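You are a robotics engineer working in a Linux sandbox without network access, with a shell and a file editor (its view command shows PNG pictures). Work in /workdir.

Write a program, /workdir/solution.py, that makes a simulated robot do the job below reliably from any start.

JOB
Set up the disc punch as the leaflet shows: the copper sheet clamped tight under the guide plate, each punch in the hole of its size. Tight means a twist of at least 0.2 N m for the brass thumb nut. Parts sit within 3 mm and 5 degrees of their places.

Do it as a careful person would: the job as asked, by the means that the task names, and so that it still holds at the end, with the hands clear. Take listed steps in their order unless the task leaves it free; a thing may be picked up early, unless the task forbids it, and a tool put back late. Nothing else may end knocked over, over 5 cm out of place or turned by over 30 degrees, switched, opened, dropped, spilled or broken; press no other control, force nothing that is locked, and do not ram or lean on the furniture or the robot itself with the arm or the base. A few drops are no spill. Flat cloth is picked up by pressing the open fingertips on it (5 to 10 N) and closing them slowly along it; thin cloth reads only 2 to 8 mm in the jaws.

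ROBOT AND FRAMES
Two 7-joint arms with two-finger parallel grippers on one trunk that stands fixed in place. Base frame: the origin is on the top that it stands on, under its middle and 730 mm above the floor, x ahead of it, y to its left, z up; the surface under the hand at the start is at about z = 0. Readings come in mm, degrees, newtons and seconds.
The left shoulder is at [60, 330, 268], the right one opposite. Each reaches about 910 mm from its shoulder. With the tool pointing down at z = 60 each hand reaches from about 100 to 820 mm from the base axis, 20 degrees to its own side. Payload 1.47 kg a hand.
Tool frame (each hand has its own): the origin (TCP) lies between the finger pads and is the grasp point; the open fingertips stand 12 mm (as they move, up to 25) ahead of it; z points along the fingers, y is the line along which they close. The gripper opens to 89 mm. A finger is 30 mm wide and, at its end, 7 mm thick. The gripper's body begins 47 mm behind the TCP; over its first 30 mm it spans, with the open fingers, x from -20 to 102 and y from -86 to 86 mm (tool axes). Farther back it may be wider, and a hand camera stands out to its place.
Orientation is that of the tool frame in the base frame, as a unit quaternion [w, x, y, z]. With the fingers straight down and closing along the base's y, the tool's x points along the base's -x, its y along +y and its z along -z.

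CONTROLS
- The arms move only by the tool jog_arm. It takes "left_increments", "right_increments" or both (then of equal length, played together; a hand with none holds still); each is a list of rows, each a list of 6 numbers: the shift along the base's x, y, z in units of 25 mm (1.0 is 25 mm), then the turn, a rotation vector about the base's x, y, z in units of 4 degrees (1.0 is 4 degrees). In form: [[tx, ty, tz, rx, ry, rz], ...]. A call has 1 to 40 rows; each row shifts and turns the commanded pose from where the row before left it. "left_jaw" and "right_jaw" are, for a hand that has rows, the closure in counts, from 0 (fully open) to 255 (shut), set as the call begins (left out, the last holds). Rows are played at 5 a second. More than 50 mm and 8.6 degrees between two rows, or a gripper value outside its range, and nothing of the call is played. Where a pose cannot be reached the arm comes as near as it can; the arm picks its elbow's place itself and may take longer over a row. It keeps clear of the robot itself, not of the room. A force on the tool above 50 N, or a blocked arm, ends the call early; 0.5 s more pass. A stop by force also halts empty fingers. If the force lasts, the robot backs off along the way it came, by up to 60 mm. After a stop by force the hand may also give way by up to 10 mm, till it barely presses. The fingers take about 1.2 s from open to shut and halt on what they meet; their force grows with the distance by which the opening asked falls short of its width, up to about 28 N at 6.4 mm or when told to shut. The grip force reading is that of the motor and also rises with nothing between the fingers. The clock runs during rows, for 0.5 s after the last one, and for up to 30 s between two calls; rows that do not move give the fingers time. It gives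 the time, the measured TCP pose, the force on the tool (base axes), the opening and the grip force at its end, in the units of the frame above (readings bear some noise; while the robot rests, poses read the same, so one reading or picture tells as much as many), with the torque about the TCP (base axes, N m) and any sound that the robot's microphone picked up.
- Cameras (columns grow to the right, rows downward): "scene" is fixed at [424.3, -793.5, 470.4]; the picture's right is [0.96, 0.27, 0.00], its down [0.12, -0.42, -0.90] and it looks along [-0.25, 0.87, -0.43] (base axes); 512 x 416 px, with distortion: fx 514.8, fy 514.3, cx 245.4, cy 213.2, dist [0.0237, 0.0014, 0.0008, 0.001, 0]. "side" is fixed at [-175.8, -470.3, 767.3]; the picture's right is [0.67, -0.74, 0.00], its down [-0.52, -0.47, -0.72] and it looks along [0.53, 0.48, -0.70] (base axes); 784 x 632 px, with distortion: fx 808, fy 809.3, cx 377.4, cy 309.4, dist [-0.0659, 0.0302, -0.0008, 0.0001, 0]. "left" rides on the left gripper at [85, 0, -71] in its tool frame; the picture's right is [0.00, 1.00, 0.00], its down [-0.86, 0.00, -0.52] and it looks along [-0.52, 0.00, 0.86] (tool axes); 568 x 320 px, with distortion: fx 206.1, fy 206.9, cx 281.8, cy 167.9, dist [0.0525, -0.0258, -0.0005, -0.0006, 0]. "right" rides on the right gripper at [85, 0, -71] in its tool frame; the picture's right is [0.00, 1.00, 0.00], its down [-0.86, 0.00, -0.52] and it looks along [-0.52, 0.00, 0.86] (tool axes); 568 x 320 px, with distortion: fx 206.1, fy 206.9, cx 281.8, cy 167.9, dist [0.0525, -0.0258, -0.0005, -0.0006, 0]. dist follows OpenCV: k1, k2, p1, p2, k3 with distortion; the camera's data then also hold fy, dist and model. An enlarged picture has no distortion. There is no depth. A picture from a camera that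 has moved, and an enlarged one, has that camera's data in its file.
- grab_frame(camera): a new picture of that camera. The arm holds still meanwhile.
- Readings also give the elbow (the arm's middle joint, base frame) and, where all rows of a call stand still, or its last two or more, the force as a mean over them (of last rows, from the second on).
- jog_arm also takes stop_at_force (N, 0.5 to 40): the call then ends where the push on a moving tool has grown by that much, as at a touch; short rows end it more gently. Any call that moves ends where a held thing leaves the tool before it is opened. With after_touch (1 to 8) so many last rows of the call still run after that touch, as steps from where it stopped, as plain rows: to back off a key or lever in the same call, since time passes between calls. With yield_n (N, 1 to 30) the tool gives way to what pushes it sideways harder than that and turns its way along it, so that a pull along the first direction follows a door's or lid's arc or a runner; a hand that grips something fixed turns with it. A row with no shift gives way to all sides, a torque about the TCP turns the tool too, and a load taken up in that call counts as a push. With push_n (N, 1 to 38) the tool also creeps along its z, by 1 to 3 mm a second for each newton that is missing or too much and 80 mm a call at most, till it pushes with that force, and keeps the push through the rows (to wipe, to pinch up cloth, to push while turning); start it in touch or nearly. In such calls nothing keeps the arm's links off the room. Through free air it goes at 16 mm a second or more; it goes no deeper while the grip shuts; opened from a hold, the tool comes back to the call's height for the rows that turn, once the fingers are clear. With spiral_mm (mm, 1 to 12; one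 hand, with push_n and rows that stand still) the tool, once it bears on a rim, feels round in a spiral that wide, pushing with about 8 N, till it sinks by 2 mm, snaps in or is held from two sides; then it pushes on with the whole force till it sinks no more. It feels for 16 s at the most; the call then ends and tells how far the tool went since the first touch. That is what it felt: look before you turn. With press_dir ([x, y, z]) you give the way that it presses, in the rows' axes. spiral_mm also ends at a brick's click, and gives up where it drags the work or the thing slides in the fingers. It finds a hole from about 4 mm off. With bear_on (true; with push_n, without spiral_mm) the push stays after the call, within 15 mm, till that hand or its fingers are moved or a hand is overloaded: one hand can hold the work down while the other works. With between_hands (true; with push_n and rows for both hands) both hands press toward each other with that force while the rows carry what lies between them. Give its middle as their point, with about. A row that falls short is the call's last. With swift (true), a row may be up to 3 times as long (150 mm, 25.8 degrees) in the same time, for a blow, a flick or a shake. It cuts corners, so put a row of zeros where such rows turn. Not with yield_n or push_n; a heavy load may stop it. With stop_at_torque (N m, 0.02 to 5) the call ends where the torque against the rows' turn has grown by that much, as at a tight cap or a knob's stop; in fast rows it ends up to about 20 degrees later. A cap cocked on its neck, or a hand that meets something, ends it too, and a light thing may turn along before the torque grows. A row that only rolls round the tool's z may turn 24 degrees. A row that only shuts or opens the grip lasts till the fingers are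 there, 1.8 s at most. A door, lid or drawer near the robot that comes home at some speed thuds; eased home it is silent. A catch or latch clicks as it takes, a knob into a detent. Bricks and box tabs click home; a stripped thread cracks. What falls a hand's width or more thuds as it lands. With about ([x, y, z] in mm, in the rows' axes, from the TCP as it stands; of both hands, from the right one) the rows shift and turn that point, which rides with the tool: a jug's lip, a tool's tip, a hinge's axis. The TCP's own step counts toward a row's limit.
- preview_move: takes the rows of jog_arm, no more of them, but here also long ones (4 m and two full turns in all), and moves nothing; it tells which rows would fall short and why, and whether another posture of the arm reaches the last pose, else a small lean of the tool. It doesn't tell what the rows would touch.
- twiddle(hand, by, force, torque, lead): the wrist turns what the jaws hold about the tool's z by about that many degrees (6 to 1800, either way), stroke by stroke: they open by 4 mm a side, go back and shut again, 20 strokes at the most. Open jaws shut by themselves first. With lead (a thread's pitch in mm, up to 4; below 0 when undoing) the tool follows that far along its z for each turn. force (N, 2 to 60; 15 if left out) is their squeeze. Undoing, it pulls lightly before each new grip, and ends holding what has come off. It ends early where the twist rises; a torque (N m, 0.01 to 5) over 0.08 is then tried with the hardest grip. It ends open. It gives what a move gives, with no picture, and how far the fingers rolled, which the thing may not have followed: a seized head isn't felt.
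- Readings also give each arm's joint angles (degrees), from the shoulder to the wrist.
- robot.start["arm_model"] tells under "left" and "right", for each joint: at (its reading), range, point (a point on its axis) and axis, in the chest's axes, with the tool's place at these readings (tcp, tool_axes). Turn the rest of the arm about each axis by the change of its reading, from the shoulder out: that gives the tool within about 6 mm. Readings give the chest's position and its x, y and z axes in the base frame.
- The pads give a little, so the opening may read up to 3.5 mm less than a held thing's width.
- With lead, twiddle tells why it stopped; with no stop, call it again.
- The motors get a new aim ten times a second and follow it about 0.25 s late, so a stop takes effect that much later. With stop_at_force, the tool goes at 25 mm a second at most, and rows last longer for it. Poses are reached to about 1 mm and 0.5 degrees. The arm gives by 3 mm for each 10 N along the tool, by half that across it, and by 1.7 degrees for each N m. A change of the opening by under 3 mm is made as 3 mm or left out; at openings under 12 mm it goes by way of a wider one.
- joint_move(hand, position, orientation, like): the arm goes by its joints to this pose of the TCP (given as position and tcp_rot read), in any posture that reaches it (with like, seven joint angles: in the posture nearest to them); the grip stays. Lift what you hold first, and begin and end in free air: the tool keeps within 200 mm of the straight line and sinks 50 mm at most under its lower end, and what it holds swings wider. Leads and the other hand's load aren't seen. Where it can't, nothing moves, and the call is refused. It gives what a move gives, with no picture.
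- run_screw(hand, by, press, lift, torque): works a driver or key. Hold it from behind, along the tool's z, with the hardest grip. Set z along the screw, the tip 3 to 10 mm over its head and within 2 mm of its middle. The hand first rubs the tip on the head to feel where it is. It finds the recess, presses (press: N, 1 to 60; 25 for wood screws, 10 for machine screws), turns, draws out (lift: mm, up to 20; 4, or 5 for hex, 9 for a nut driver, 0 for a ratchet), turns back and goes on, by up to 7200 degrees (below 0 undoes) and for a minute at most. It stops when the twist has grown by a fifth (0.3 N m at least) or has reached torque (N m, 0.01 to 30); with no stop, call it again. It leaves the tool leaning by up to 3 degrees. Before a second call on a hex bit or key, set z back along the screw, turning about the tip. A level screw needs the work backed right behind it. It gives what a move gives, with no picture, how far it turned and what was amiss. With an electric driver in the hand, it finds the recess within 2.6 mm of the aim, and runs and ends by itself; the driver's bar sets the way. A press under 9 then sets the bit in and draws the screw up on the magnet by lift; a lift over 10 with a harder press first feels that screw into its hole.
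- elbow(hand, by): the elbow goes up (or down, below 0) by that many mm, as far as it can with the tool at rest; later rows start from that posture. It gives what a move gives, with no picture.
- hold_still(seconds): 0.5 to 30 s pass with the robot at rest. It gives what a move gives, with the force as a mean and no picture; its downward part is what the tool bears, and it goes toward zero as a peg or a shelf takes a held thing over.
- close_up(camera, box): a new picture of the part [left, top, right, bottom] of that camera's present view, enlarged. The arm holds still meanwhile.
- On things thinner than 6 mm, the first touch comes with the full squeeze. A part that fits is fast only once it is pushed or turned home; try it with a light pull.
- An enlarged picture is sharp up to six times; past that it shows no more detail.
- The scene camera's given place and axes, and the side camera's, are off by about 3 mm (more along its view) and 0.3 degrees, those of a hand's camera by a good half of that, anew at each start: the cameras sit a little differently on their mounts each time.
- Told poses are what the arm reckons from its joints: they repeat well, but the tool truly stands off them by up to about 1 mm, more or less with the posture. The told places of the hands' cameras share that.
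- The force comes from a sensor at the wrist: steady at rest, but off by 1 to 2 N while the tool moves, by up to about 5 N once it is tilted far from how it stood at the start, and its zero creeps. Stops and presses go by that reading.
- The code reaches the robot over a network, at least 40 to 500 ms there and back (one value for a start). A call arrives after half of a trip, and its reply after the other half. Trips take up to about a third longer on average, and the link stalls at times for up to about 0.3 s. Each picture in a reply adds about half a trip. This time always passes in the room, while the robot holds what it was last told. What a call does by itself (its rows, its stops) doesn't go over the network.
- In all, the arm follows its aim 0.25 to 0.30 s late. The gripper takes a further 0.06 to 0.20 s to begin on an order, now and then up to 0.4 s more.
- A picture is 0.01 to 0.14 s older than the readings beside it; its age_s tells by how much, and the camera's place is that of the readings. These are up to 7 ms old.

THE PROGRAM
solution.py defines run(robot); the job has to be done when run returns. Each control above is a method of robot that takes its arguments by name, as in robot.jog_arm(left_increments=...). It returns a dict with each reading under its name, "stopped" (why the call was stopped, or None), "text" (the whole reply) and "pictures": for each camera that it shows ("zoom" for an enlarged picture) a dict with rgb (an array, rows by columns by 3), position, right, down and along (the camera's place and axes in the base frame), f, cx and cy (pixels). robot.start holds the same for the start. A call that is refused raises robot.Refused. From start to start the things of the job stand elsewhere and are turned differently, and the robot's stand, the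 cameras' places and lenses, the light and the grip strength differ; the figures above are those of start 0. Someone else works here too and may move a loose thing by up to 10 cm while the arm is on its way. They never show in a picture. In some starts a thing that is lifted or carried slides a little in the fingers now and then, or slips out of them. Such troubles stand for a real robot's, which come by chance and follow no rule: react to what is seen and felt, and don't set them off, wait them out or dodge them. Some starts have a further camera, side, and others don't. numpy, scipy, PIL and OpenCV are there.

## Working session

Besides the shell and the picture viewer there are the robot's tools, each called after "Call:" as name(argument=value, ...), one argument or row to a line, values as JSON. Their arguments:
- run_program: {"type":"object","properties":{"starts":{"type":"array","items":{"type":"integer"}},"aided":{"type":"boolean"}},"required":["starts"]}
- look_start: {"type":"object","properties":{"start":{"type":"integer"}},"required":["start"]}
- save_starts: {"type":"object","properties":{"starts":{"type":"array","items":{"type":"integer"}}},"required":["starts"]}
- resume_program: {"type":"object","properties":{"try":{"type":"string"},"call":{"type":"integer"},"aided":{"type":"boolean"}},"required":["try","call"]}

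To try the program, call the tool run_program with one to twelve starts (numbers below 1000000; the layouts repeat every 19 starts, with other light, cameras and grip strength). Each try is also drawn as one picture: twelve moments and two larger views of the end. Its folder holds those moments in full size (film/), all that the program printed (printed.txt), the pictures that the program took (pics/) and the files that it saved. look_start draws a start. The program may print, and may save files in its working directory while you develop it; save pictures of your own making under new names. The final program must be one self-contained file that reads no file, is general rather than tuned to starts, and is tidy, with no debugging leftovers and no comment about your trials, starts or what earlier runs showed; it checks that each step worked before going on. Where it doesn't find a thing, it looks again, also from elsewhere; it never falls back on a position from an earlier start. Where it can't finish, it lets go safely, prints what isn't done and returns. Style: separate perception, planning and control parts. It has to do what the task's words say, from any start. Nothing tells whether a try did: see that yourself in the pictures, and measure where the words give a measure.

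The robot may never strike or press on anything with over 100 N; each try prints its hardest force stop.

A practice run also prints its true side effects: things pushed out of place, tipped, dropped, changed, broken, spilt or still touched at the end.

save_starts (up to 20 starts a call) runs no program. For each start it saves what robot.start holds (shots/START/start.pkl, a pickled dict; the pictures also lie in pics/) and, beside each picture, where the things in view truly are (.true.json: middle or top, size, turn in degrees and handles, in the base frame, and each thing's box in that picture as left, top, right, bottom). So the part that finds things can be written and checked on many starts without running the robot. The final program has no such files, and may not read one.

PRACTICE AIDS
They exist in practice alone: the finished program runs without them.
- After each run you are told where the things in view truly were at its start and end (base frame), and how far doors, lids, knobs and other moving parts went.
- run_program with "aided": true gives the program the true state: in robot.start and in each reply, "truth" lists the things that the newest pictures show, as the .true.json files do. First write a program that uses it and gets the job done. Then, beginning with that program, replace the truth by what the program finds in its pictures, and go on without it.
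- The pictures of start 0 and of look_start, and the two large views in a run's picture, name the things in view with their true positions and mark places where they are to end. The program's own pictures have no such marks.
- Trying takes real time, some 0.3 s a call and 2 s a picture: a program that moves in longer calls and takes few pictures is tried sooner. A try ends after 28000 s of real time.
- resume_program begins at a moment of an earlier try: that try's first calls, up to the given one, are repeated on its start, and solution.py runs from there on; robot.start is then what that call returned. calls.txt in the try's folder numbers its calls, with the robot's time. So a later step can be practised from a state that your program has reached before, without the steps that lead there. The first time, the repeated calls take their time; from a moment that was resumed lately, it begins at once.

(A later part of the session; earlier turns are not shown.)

```bash
cd /workdir && wc -l src/*.py && cat src/00_head.py src/10_kit.py src/20_see.py
```

```text
  105 src/00_head.py
  194 src/10_kit.py
  317 src/20_see.py
  159 src/30_find.py
  404 src/40_plan.py
  156 src/50_arm.py
  464 src/60_job.py
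 1799 total
"""Sets up the disc punch: sheet, guide plate, two thumb nuts, seven punches.

Lengths are in mm and angles in degrees. A pose is a 4 x 4 matrix in the base frame.
"""
import copy
import heapq
import itertools
from collections import Counter
from contextlib import suppress
from dataclasses import dataclass, field, replace
from functools import cache, cached_property

import cv2
import numpy as np
from scipy import ndimage
from scipy.spatial.transform import Rotation

# ======================================================================================
# Geometry
# ======================================================================================

UP = np.array([0.0, 0.0, 1.0])
ONES = np.ones(3, np.float32)


def pose(at=(0, 0, 0), turn=(0, 0, 0)):
    """The pose at a point, turned by a rotation vector."""
    result = np.eye(4)
    result[:3, :3] = Rotation.from_rotvec(np.array(turn, float), degrees=True).as_matrix()
    result[:3, 3] = at
    return result


def level(at, yaw=0.0):
    return pose(at, (0, 0, yaw))


def shifted(frame, shift):
    result = frame.copy()
    result[:3, 3] += shift
    return result


def apply(frame, points):
    return np.asarray(points) @ frame[:3, :3].T + frame[:3, 3]


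def inverse(frame):
    return np.linalg.inv(frame)


def origin(frame):
    return frame[:3, 3]


def turn_of(frame):
    return Rotation.from_matrix(frame[:3, :3]).as_rotvec(degrees=True)


def bearing(vector):
    return float(np.degrees(np.arctan2(vector[1], vector[0])))


def yaw_of(frame):
    return bearing(frame[:, 0])


def tilt_of(frame):
    return float(np.degrees(np.arccos(np.clip(frame[2, 2], -1, 1))))


def direction(degrees):
    return np.array([np.cos(np.radians(degrees)), np.sin(np.radians(degrees)), 0.0])


def wrapped(degrees):
    return (degrees + 180) % 360 - 180


def length(vectors):
    return np.linalg.norm(vectors, axis=-1)


def unit(vectors):
    return vectors / (length(vectors)[..., None] + 1e-9)


def alike(frame, other):
    difference = inverse(frame) @ other
    return length(origin(difference)) < 20 and length(turn_of(difference)) < 12


def tool_pose(at, heading, pitch=0.0, roll=0.0):
    """Fingers down, with the hand camera looking along the heading; pitch raises the camera."""
    return level(at, heading) @ pose(turn=(0, 180, 0)) @ pose(turn=(roll, pitch, 0))


def tool_angles(frame):
    """Heading, pitch and roll of a tool pose."""
    quaternion = Rotation.from_matrix(frame[:3, :3] * [-1, 1, -1]).as_quat()
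    heading = wrapped(2 * np.degrees(np.arctan2(quaternion[2], quaternion[3])))
    roll, pitch, _ = turn_of(inverse(tool_pose((0, 0, 0), heading)) @ frame)
    return heading, pitch, roll


# ======================================================================================
# The kit. A shape's frame lies in the middle of its top face, with z up.
#
# An outline is an array with one row for each edge point: the point, the edge's direction,
# and 1 where the side to the left of that direction is known to be the darker one.
# ======================================================================================


def line(start, end, dark=0, count=24):
    start, end = np.array(start, float), np.array(end, float)
    points = start + np.outer(np.linspace(0.06, 0.94, count), end - start)
    return np.c_[points, np.tile(unit(end - start), (count, 1)), np.full(count, dark)]


def arc(centre, radius, start=0.0, end=2 * np.pi, dark=0, count=24):
    angles = start + (end - start) * (np.arange(count) + 0.5) / count
    spokes = np.c_[np.cos(angles), np.sin(angles), np.zeros(count)]
    along = np.cross(UP, spokes) * np.sign(end - start)
    return np.c_[centre + radius * spokes, along, np.full(count, dark)]


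def beside_disc(rows, eye, z, radius):
    """Those rows that a level disc about the axis doesn't hide from the eye."""
    sight = eye - rows[:, :3]
    share = (z - rows[:, 2]) / (sight[:, 2] + 1e-9)
    crossing = rows[:, :2] + share[:, None] * sight[:, :2]
    return rows[(share < 0) | (share > 1) | (length(crossing) > radius)]


class Cylinder:
    """The edges of an upright cylinder as an eye sees them."""

    def __init__(self, eye, radius):
        self.radius = radius
        middle = np.arctan2(eye[1], eye[0])
        half = np.arccos(min(0.999, radius / max(length(eye[:2]), 1e-6)))
        self.left, self.right = middle - half, middle + half

    def near_rim(self, z, **style):
        return arc(z * UP, self.radius, self.left, self.right, **style)

    def far_rim(self, z, **style):
        return arc(z * UP, self.radius, self.right, self.left + 2 * np.pi, **style)

    def sides(self, low, high, **style):
        left, right = (self.radius * direction(np.degrees(a)) for a in (self.left, self.right))
        return np.vstack([line(right + low * UP, right + high * UP, **style),
                          line(left + high * UP, left + low * UP, **style)])


@dataclass(frozen=True)
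class Slab:
    name: str
    length: float
    width: float
    height: float
    holes: tuple = ()

    def outline(self, eye):
        corners = np.array([[1, -1, 0], [1, 1, 0], [-1, 1, 0], [-1, -1, 0]])
        corners = corners * [self.length / 2, self.width / 2, 0]
        sides = [line(corners[i - 1], corners[i]) for i in range(4)]
        return np.vstack(sides + [arc((x, y, 0), r, dark=1) for x, y, r in self.holes])


@dataclass(frozen=True)
class Punch:
    width: int
    height = 60.0
    cap = 14.0
    bevel = 1.5

    @property
    def name(self):
        return f"{self.width} mm punch"

    def outline(self, eye):
        body = Cylinder(eye, self.width / 2)
        steep = abs(eye[2]) > length(eye[:2]) + body.radius
        end, z = (body, -self.bevel) if steep else (Cylinder(eye, body.radius - self.bevel), 0)
        if eye[2] > 0:
            crown = end.far_rim(z, dark=1)
        else:
            crown = arc(z * UP, end.radius, end.right, end.left, dark=1)
        foot = body.near_rim if eye[2] > -self.height else body.far_rim
        flank = np.vstack([body.near_rim(-self.cap, dark=1),
                           body.sides(-self.cap, -self.bevel, dark=1, count=6),
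                           body.sides(-self.height, -self.cap, count=14),
                           foot(-self.height, count=16)])
        end_on = length(eye[:2]) - body.radius < 0.08 * abs(eye[2])
        return crown if end_on else np.vstack([crown, flank])


@dataclass(frozen=True)
class Nut:
    name = "thumb nut"
    width = 26.0
    height = 17.0
    head = 10.0
    face = 24.2
    hub = 16.0
    bore = 8.4

    def outline(self, eye):
        head, face, hub = (Cylinder(eye, width / 2) for width in (self.width, self.face, self.hub))
        sides = head.sides(1 - self.head, -1, count=3 if abs(eye[2]) > length(eye[:2]) else 8)
        neck = np.vstack([hub.sides(-self.height, -self.head, count=6),
                          hub.near_rim(-self.height, count=14)])
        if eye[2] < -self.height - 0.2 * length(eye[:2]):
            shoulder = arc(-self.head * UP, face.radius, count=30)
            for z in np.linspace(-self.height, -self.head - 1, 4):
                shoulder = beside_disc(shoulder, eye, z, hub.radius)
            return np.vstack([sides, neck, shoulder, face.near_rim(0, count=16),
                              hub.far_rim(-self.height, count=10),
                              arc(-self.height * UP, self.bore / 2, 2 * np.pi, 0, dark=1, count=16)])
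        neck = beside_disc(neck, eye, -self.head, head.radius)
        if eye[2] < 0.2 * length(eye[:2]):
            return np.vstack([sides, neck, face.near_rim(0), face.near_rim(-self.head, count=16)])
        return np.vstack([sides, neck, arc(0 * UP, face.radius, count=40),
                          arc(0 * UP, self.bore / 2, dark=1), head.near_rim(1 - self.head, count=12)])


# Along the plate, x runs to the right of someone who faces the red stripe, and y away from them.
HOLES = {25: (36.0, 11.5), 22: (-3.0, 11.5), 19: (-38.0, 11.5),
         16: (40.5, -16.0), 14: (12.0, -16.0), 12: (-15.0, -16.0), 10: (-40.5, -16.0)}
STUDS = ((-66.0, 0.0), (66.0, 0.0))
STUD_WIDTH, STUD_HEIGHT, THREAD_LEAD = 8.0, 28.0, 1.25

DIE = Slab("die", 156, 56, 26, tuple((*at, size / 2 + 0.2) for size, at in HOLES.items()))
DIE_BASE = Slab("die base", 196, 74, 7)
SHEET = Slab("copper sheet", 118, 58, 1)
PLATE = Slab("guide plate", 156, 56, 11,
             tuple((*at, size / 2 + 1) for size, at in HOLES.items())
             + tuple((*at, 5.05) for at in STUDS))
NUT = Nut()
PUNCHES = {size: Punch(size) for size in HOLES}
REST = Slab("plate rest", 84, 174, 7)
REST_BAR = Slab("bar of the rest", 12, 44, 16)
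STAND = Slab("punch stand", 152, 96, 20)
LEAFLET_WIDTH, LEAFLET_HEIGHT, LEAFLET_DEPTH = 420.0, 265.0, 193.0


@dataclass
class Solid:
    """A box or a cylinder, given by the pose of its middle and its half sizes."""

    pose: np.ndarray
    half: tuple
    round: bool = False

    def distance(self, points):
        local = np.abs((points - origin(self.pose)) @ self.pose[:3, :3])
        if self.round:
            local[..., 0], local[..., 1] = length(local[..., :2]), 0
        excess = local - self.half
        return length(np.maximum(excess, 0)) + np.minimum(excess.max(axis=-1), 0)


@dataclass(eq=False)
class Part:
    shape: object
    pose: np.ndarray
    quality: float = 0.0

    @property
    def top(self):
        return origin(self.pose)

    @property
    def middle(self):
        return apply(self.pose, -self.shape.height / 2 * UP)

    @property
    def solid(self):
        shape, slab = self.shape, isinstance(self.shape, Slab)
        size = np.array([shape.length if slab else shape.width, shape.width, shape.height])
        return Solid(shifted(self.pose, self.middle - self.top), size / 2, round=not slab)

    @property
    def bottom(self):
        """The height of the lowest point."""
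        solid, rise = self.solid, np.abs(self.pose[2, :3])
        if solid.round:
            rise = np.array([length(rise[:2]), 0, rise[2]])
        return self.middle[2] - rise @ solid.half


def symmetries(shape):
    """The turns about its axis that leave a shape as it is."""
    if shape is PLATE:
        return (0,)
    return (0, 180) if shape is SHEET else range(0, 360, 15)


# ======================================================================================
# Perception
# ======================================================================================


class HandCamera:
    """A camera on a gripper. Its mount is corrected once it has been calibrated."""

    FOCAL, CENTRE, SIZE = np.array([206.1, 206.9]), np.array([281.8, 167.9]), np.array([568, 320])
    NOMINAL = pose((85.25, 0, -71), (0, -31.14, 0)) @ level((0, 0, 0), 90)

    def __init__(self):
        self.mount = self.NOMINAL

    def box_around(self, tool, point, radius):
        """The part of the camera's frame that shows a ball about the point."""
        local = apply(inverse(tool @ self.mount), point)
        half = self.FOCAL[1] * radius * length(local) / local[2] ** 2
        half = np.clip(half / self.SIZE[1], 1 / 12, 1 / 2) * self.SIZE
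        middle = np.clip(self.CENTRE + self.FOCAL * local[:2] / local[2], half, self.SIZE - half)
        return [int(edge) for edge in (*(middle - half), *(middle + half))]


class View:
    """An enlarged picture, and where the tool stood when it was taken."""

    def __init__(self, picture, camera, tool):
        self.rgb = cv2.GaussianBlur(picture["rgb"].astype(np.float32), (0, 0), 0.8)
        self.focal, self.centre = picture["f"], np.array([picture["cx"], picture["cy"]])
        self.camera, self.tool, self.screens = camera, tool, ()

    @property
    def pose(self):
        return self.tool @ self.camera.mount

    def from_tool(self):
        """The same view with the tool's frame in place of the base frame."""
        view = self.past([replace(solid, pose=inverse(self.tool) @ solid.pose) for solid in self.screens])
        view.tool = np.eye(4)
        return view

    def past(self, screens):
        """The same view, in which no edges are looked for behind these solids."""
        view = copy.copy(self)
        view.screens = screens
        return view

    def unhidden(self, points):
        if not (self.screens and len(points)):
            return np.ones(len(points), bool)
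        sight = origin(self.pose) - points
        reach = np.linspace(0, min(160, length(sight).min()), 40)
        rays = points + reach[:, None, None] * unit(sight)
        middle, radius = rays.mean(axis=1), length(np.ptp(points, axis=0))
        near = (solid for solid in self.screens if solid.distance(middle).min() < radius)
        return np.all([np.ones(len(points)), *(solid.distance(rays).min(axis=0) > 1.5 for solid in near)], axis=0)

    def pixels(self, local):
        return self.centre + self.focal * local[..., :2] / np.maximum(local[..., 2:], 1.0)

    def project(self, points):
        return self.pixels(apply(inverse(self.pose), points))

    def inside(self, pixels):
        return ((pixels >= 1) & (pixels <= np.array(self.rgb.shape[1::-1]) - 2)).all(axis=-1)

    def shows(self, point):
        return self.inside(self.project(point))

    def scale(self, point):
        """Pixels for each mm at the point."""
        return self.focal / max(apply(inverse(self.pose), point)[2], 20.0)

    def colours(self, pixels):
        return cv2.remap(self.rgb, pixels.astype(np.float32), None, cv2.INTER_LINEAR,
                         borderMode=cv2.BORDER_REPLICATE)

    def trace(self, outline, frame):
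        """The rows of an outline that fall in the picture, their pixels and their normals."""
        to_camera = inverse(self.pose) @ frame
        rows = outline(origin(inverse(to_camera)))
        rows = rows[self.inside(self.pixels(apply(to_camera, rows[:, :3])))]
        rows = rows[self.unhidden(apply(frame, rows[:, :3]))]
        pixels = self.pixels(apply(to_camera, rows[:, :3]))
        along = unit(self.pixels(apply(to_camera, rows[:, :3] + 0.1 * rows[:, 3:6])) - pixels)
        return rows, pixels, along[:, ::-1] * [-1, 1]

    @cached_property
    def relative(self):
        """Colours as shares of the picture's middle colour, which takes out light and cast."""
        return (self.rgb + 2) / np.median(self.rgb[::4, ::4] + 2, axis=(0, 1))

    @cached_property
    def black(self):
        tone = 1.75 * self.relative[..., 0] - 0.75 * self.relative[..., 2]
        stroke = 2 * int(self.focal / 250) + 3
        brush = cv2.getStructuringElement(cv2.MORPH_ELLIPSE, (stroke, stroke))
        return ramp(cv2.morphologyEx(tone, cv2.MORPH_OPEN, brush), 0.8, 0.35)

    @cached_property
    def brass(self):
        glare = 0.5 * ramp(self.rgb[..., 1], 180, 220)
        return np.maximum(ramp(self.relative[..., 2] / self.relative[..., 1], 0.72, 0.56), glare)

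    @cached_property
    def copper(self):
        glare = 0.5 * ramp(self.rgb[..., 0], 215, 245)
        return np.maximum(ramp(self.relative[..., 0] / self.relative[..., 1], 1.18, 1.36), glare)

    @cached_property
    def pale(self):
        return np.log(self.relative[..., 2])


def ramp(values, zero, one):
    return np.clip((values - zero) / (one - zero), 0, 1).astype(np.float32)


class Chart:
    """A grid over the table, onto which views are drawn as if all stood at one height."""

    def __init__(self, low, high, step):
        self.low, self.step = np.array(low[:2], float), step
        self.size = tuple(int(n) for n in (np.array(high[:2]) - self.low) / step + 1)

    @classmethod
    def around(cls, point, radius, step):
        return cls(point[:2] - radius, point[:2] + radius, step)

    def point(self, column, row, z):
        return np.r_[self.low + self.step * np.array([column, row]), z]

    def draw(self, view, image, z):
        to_camera = inverse(view.pose) @ pose(self.point(0, 0, z))
        lens = np.array([[view.focal, 0, view.centre[0]], [0, view.focal, view.centre[1]], UP])
        warp = lens @ (to_camera[:3, [0, 1, 3]] * [self.step, self.step, 1])
        return cv2.warpPerspective(image, warp, self.size, borderValue=np.nan,
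                                   flags=cv2.INTER_LINEAR | cv2.WARP_INVERSE_MAP)

    def merge(self, views, feature, z, doubt=0.0):
        """The views' mean of a feature, less doubt times their spread; 0 where under two see it."""
        layers = np.array([self.draw(view, getattr(view, feature), z) for view in views])
        count = np.isfinite(layers).sum(axis=0)
        layers = np.nan_to_num(layers, copy=False)
        mean = layers.sum(axis=0) / np.maximum(count, 1)
        spread = np.sqrt(np.maximum((layers ** 2).sum(axis=0) / np.maximum(count, 1) - mean ** 2, 0))
        return np.where(count >= 2, mean - doubt * spread, 0).astype(np.float32)


def find_spots(views, feature, chart, heights, least):
    """Small lumps of a colour on which the views agree: (strength, point), strongest first."""
    def blurred(layer, sigma):
        return cv2.GaussianBlur(layer, (0, 0), sigma / chart.step)

    layers = (np.maximum(chart.merge(views, feature, z, doubt=0.8), 0) for z in heights)
    volume = np.array([blurred(layer, 4.5) - blurred(layer, 18) for layer in layers])
    volume = ndimage.gaussian_filter1d(volume, 0.7, axis=0, mode="nearest")
    window = 2 * int(9 / chart.step) + 1
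    peaks = (volume == ndimage.maximum_filter(volume, (9, window, window))) & (volume > least)
    spots = [(volume[k, row, column], chart.point(column, row, heights[k]))
             for k, row, column in np.argwhere(peaks)]
    return sorted(spots, key=lambda spot: -spot[0])


def stencil(slab, margin, step):
    """The slab from above, as 1 on 0."""
    x, y = np.meshgrid(*(step * np.arange(-n, n + 1) for n in
                         (int((side / 2 + margin) / step) for side in (slab.length, slab.width))))
    depth = np.minimum(slab.length / 2 - abs(x), slab.width / 2 - abs(y))
    for hole_x, hole_y, radius in slab.holes:
        depth = np.minimum(depth, np.hypot(x - hole_x, y - hole_y) - radius)
    return ramp(depth, -step, step)


def find_pattern(chart, layer, pattern, z, yaws, count):
    """The poses at which a pattern is most like a chart's layer: (likeness, pose), best first."""
    side = int(np.hypot(*chart.size))
    found = []
    for yaw in yaws:
        turn = cv2.getRotationMatrix2D(np.array(chart.size) / 2, float(yaw), 1)
        turn[:, 2] += (side - np.array(chart.size)) / 2
        turned = cv2.warpAffine(layer, turn, (side, side))
        turned[::2, ::2] += 0.2  # keeps featureless areas from scoring
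        likeness = cv2.matchTemplate(turned, pattern, cv2.TM_CCOEFF_NORMED)
        for _ in range(count):
            _, best, _, corner = cv2.minMaxLoc(likeness)
            middle = np.r_[corner + (np.array(pattern.shape[::-1]) - 1) / 2, 1]
            found.append((best, level(chart.point(*cv2.invertAffineTransform(turn) @ middle, z), yaw)))
            cv2.circle(likeness, corner, int(50 / chart.step), -1, -1)
    kept = []
    for best, frame in sorted(found, key=lambda match: -match[0]):
        if all(length(origin(frame) - origin(other)) > 50 for _, other in kept):
            kept.append((best, frame))
    return kept[:count]


@dataclass
class Edges:
    """Where a view shows edges near the points of an outline."""

    view: View
    points: np.ndarray
    normals: np.ndarray
    pixels: np.ndarray
    weights: np.ndarray

    @classmethod
    def find(cls, view, outline, frame, reach):
        """Searches up to reach mm to both sides of the outline."""
        rows, pixels, normals = view.trace(outline, frame)
        points, dark = rows[:, :3], rows[:, 6:] > 0
        if not len(rows):
            return cls(view, points, normals, pixels, np.zeros(0))
        span = max(3, round(reach * view.scale(origin(frame))))
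        offsets = np.arange(-span - 2, span + 3)
        colours = view.colours(pixels[:, None] + normals[:, None] * offsets[:, None])
        change = colours[:, 2:] - colours[:, :-2]
        strength = length(change) / (colours.mean(axis=(1, 2)) + 30)[:, None]
        strength[dark & (change.sum(axis=2) < 0)] *= 0.1
        before, here, after = strength[:, :-2], strength[:, 1:-1], strength[:, 2:]
        offsets = offsets[2:-2]
        merit = np.sqrt(here) * np.exp(-0.7 * (offsets / span) ** 2) * (here >= before) * (here > after)
        best = np.arange(len(rows)), merit.argmax(axis=1)
        bend = np.minimum(before[best] - 2 * here[best] + after[best], -1e-6)
        shift = offsets[best[1]] + np.clip((before[best] - after[best]) / (2 * bend), -0.5, 0.5)
        weights = ramp(here[best], 0.03, 0.13) * (merit[best] > 0)
        return cls(view, points, normals, pixels + normals * shift[:, None], weights)

    def misses(self, frame, mount_error=np.eye(4)):
        """How far, in pixels, the edges lie from the outline at this pose."""
        local = apply(inverse(self.view.pose @ mount_error) @ frame, self.points)
        return ((self.view.pixels(local) - self.pixels) * self.normals).sum(axis=1)


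def freedom(xy=5.0, z=0.0, tilt=0.0, yaw=0.0, mount=0.0):
    """How far a fit may be expected to change a pose (six numbers) and the camera's mount (six)."""
    return np.array([xy, xy, z, tilt, tilt, yaw] + [mount] * 3 + [mount / 10] * 3)


def fit(views, outline, frame, free, reaches=(3, 2, 1, 0.6)):
    """Lays an outline on the edges that the views show. Gives its pose and the mount's error."""
    def decode(x):
        change = np.zeros(12)
        change[free > 0] = x * free[free > 0]
        moved = pose(origin(frame) + change[:3], change[3:6]) @ shifted(frame, -origin(frame))
        return moved, pose(change[6:9], change[9:])

    def misses(x):
        state = decode(x)
        return np.concatenate([each.misses(*state) for each in edges])

    x = np.zeros(np.count_nonzero(free))
    for reach in reaches if views else ():
        moved, error = decode(x)
        edges = [Edges.find(view, outline, view.pose @ inverse(view.pose @ error) @ moved, reach)
                 for view in views]
        trust = np.concatenate([each.weights for each in edges])
        tolerance = max(0.7, 0.4 * reach * np.mean([view.scale(origin(moved)) for view in views]))
        start = misses(x)
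        slopes = np.array([misses(x + 1e-3 * axis) - start for axis in np.eye(len(x))]).T / 1e-3
        step = np.zeros_like(x)
        for width in tolerance * np.array([2, 1, 1]):
            weighted = slopes.T * trust / (width ** 2 + (start + slopes @ step) ** 2)
            step = -np.linalg.solve(weighted @ slopes + 4 * np.eye(len(x)), weighted @ start + 4 * x)
        x = x + step
    return decode(x)


def agreement(views, outline, frame):
    """The share of an outline that lies on edges in the views, each of which may be a little off."""
    found = total = 0.0
    for view in views:
        edges, scale = Edges.find(view, outline, frame, 1.0), view.scale(origin(frame))
        misses = edges.misses(frame) + scale * lattice((0.6, 0.6), 0.2) @ edges.normals.T
        found += (np.exp(-(misses / max(1.1, 0.35 * scale)) ** 2) @ edges.weights).max()
        total += len(edges.weights)
    return found / max(total, 25 + 25 * min(len(views), 3))


def fitted(views, shape, frame, free, reaches=(3, 2, 1, 0.6)):
    frame, _ = fit(views, shape.outline, frame, free, reaches)
    return Part(shape, frame, agreement(views, shape.outline, frame))


@cache
def lattice(radii, step):
    """Shifts on a grid that reaches so far along each axis."""
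    axes = (step * np.arange(-round(radius / step), round(radius / step) + 1) for radius in radii)
    return np.array(list(itertools.product(*axes)))


def searched(views, shape, frame, shifts, step):
    """The shape at that one of the shifts, a step apart, at which its outline has the most contrast."""
    scores, count = np.zeros(len(shifts)), 0
    for view in views:
        rows, pixels, normals = view.trace(shape.outline, frame)
        if not len(rows):
            continue
        moves = view.project(origin(frame) + shifts) - view.project(origin(frame))
        across = normals * max(1.0, 0.8 * step * view.scale(origin(frame)))
        outer, inner = (view.colours(moves[:, None] + (pixels + side * across)) for side in (1, -1))
        change = outer - inner
        contrast = np.where(rows[:, 6] > 0, change @ ONES, np.abs(change) @ ONES)
        contrast /= (outer + inner) @ ONES + 120
        scores += np.clip(contrast, 0, np.where(rows[:, 6] > 0, 0.2, 0.1)).sum(axis=1)
        count += len(rows)
    return Part(shape, shifted(frame, shifts[scores.argmax()]), scores.max() / max(count, 60))


def ranked(parts):
    return sorted(parts, key=lambda part: -part.quality)


def best_of(parts):
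    return ranked(parts)[0]
```

```bash
cd /workdir && cat src/30_find.py
```

```text
TABLE = Chart((-20, -520), (640, 340), 2.5)
WIDE_REACH = (6, 4, 3, 2, 1, 0.6)
SURE, LIKELY, FAINT = 0.52, 0.44, 0.28  # shares of its outline that show of a part


def find_die(views):
    """The die has the guide plate's holes, but a dark base shows at both of its ends."""
    matches = find_pattern(TABLE, TABLE.merge(views, "pale", DIE.height),
                           stencil(DIE, 0, TABLE.step), DIE.height, range(0, 360, 5), 2)

    def base_shows(frame):
        ends = apply(frame, [(-90, 0, 0), (90, 0, 0)])
        return np.mean([Chart.around(end, 6, 2).merge(views, "black", DIE_BASE.height).mean()
                        for end in ends])

    frames = [frame for likeness, frame in matches if likeness > 0.65 and base_shows(frame) > 0.25]
    if not frames:
        return None
    return fitted(views, DIE, max(frames, key=base_shows), freedom(yaw=3), WIDE_REACH)


def find_leaflet(views, die):
    """The pose of the middle of the leaflet's foot, which stands behind the die."""
    expected = apply(die.pose, (0, 110, 0))
    chart = Chart.around(expected, np.array([90, 340]), 2.0)
    card = stencil(Slab("leaflet", LEAFLET_WIDTH, 40, 0), 20, chart.step)[:16]
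    yaws = yaw_of(die.pose) + np.arange(-12, 12.1, 1.0)
    likeness, frame = find_pattern(chart, chart.merge(views, "pale", 0), card, 0, yaws, 1)[0]
    return frame @ pose((0, 5, 0)) if likeness > 0.4 else None


def slab_guesses(views, shape, heights):
    """Rough poses at which the sheet or the guide plate may lie, likeliest first."""
    feature, margin, turn = ("copper", 10, 180) if shape is SHEET else ("pale", 0, 360)
    pattern = stencil(shape, margin, TABLE.step)
    guesses = [Part(shape, frame, likeness) for z in heights for likeness, frame in
               find_pattern(TABLE, TABLE.merge(views, feature, z), pattern, z, range(0, turn, 5), 2)]
    return ranked(guess for guess in guesses if guess.quality > 0.5)


def lump(shape):
    """The colour that marks a round part, and how far under its top the middle of that lies."""
    return ("brass", 4.0) if shape is NUT else ("black", Punch.cap / 2)


def kin(shape):
    return PUNCHES.values() if isinstance(shape, Punch) else (shape,)


def round_guesses(views, shape, heights, chart=TABLE):
    colour, depth = lump(shape)
    return [Part(shape, level(spot + depth * UP), strength)
            for strength, spot in find_spots(views, colour, chart, heights, 0.17)]


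def identify_upright(views, guess, radii=(9, 9, 0)):
    """The upright part, of the guess's kind but of any size, that fits best near the guess."""
    views = [view for view in views if view.shows(guess.top)]
    rough = ranked(searched(views, shape, guess.pose, lattice(radii, 1.5), 1.5) for shape in kin(guess.shape))
    return best_of(fitted(views, part.shape, part.pose, freedom(z=3)) for part in rough[:3])


def attitudes(tilts):
    """Turns that tip an upright part by these angles, to all sides."""
    for tilt in tilts:
        count = max(1, round(20 * np.sin(np.radians(tilt))))
        yield from (pose(turn=tilt * direction(360 * k / count)) for k in range(count))


def identify_fallen(views, guess):
    """The round part, in any attitude, that fits best near the guess."""
    chart = Chart.around(guess.top, 42, 1.5)
    spots = round_guesses(views, guess.shape, np.arange(2, guess.top[2] + 30, 3.0), chart)
    spot = min(spots or [guess], key=lambda near: length(near.top - guess.top) / 100 - near.quality)
    depth = lump(guess.shape)[1] * UP
    tilts = (0, 25, 50, 70, 90, 115, 150, 180) if guess.shape is NUT else range(0, 181, 18)
    rough = ranked(searched(views, guess.shape, pose(spot.top - depth) @ turn @ pose(depth), lattice((4, 4, 6), 2), 2)
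                   for turn in attitudes(tilts))
    free = freedom(z=4, tilt=12, yaw=12)
    best = best_of(fitted(views, part.shape, part.pose, free, (3, 3, 2, 1.5, 1, 0.6)) for part in rough[:14])
    return best_of(fitted(views, shape, best.pose, free) for shape in kin(guess.shape))


def identify_slab(views, guess):
    free = freedom(z=8, tilt=8, yaw=5)
    flat = fitted(views, guess.shape, guess.pose, free, WIDE_REACH)
    if flat.quality > 0.75:
        return flat
    rough = ranked(searched(views, guess.shape, guess.pose @ turn, lattice((9, 9, 12), 3), 3)
                   for turn in attitudes((0, 12, 24, 36)))
    return best_of([flat] + [fitted(views, part.shape, part.pose, free, WIDE_REACH) for part in rough[:8]])


def identify(views, guess):
    """The part that close views show at a guess, or None."""
    if isinstance(guess.shape, Slab):
        part = identify_slab(views, guess)
    else:
        part = identify_upright(views, Part(guess.shape, level(guess.top)), (6, 6, 3))
        if part.quality < SURE + 0.1 or abs(part.bottom - 2.5) > 5:
            fallen = identify_fallen(views, guess)
            if fallen.quality > part.quality + (0 if tilt_of(fallen.pose) > 30 else 0.1):
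                part = fallen
    if tilt_of(part.pose) < (2 if isinstance(part.shape, Slab) else 7):
        upright = level(part.top, yaw_of(part.pose))
        part = fitted(views, part.shape, upright, freedom(z=2, yaw=1), (1.5, 1, 0.6))
    if part.bottom < 2:
        part.pose = shifted(part.pose, -part.bottom * UP)
    return part if part.quality > LIKELY else None


def follow_up(view, part):
    """The part as one close view shows it, or None unless it is still about where it was."""
    start = searched([view], part.shape, part.pose, lattice((4, 4, 0), 1.0), 1.0).pose
    seen = fitted([view], part.shape, start, freedom(xy=2, z=0.5, yaw=2), (1.5, 1, 0.6))
    unmoved = length(seen.top - part.top) < 2.5
    return seen if seen.quality > (FAINT if unmoved else LIKELY) else None


def seen_again(views, part):
    """A part that has been put on, as the views show it, or None. Its neighbours may hide much of it."""
    seen = fitted(views, part.shape, part.pose, freedom(xy=1, z=2, yaw=2), (2.5, 2, 1, 0.6))
    return seen if seen.quality > FAINT else None


def work_error(views, work):
    """How far the die or the guide plate shows from where it is, as the arm errs at each pose in its own way."""
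    seen = fitted(views, work.shape, work.pose, freedom(xy=1, z=0.6, yaw=0.5), (2.5, 2, 1.5, 1, 0.6))
    return seen.pose @ inverse(work.pose) if seen.quality > LIKELY else np.eye(4)


def grip_seen(view, shape, grip):
    """A held part's pose in the tool's frame. It can only have sunk and turned between the pads."""
    def outline(eye):
        rows = shape.outline(eye)
        between_pads = np.abs(rows[:, :3] @ grip[1, :3]) < shape.width / 2 - 0.8
        past_pads = ~between_pads & (length(apply(grip, rows[:, :3])[:, ::2]) > 28)
        return np.vstack([rows[between_pads], rows[past_pads][::2]])

    def fitted_from(start, free):
        frame, _ = fit(views, outline, start, np.pad(free, (0, 6)), (1.5, 1, 0.6))
        turned = length(turn_of(frame @ inverse(grip)))
        return Part(shape, frame, agreement(views, outline, frame) - min(turned, 10) / 150)

    views, down, pads = [view.from_tool()], -view.tool[2, :3], pose(20 * UP)
    kept = fitted_from(grip, [0.7, 0.3, 0.6, 0, 0, 0])
    slides = np.outer(np.arange(-6, 26), down)[:, None] + lattice((1, 0, 0), 1.0)

    def best_turned(turns):
        rough = (searched(views, shape, pads @ pose(turn=(0, turn, 0)) @ inverse(pads) @ grip,
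                          slides.reshape(-1, 3), 1.0) for turn in turns)
        return best_of(fitted_from(part.pose, [0.7, 0.3, 2, 0, 3, 0]) for part in rough)

    slid = best_turned(range(-30, 31, 3))
    if max(slid.quality, kept.quality) < LIKELY:
        slid = best_turned(range(-80, 81, 4))
    return slid if slid.quality > max(kept.quality + 0.08, FAINT + 0.1) else kept
```

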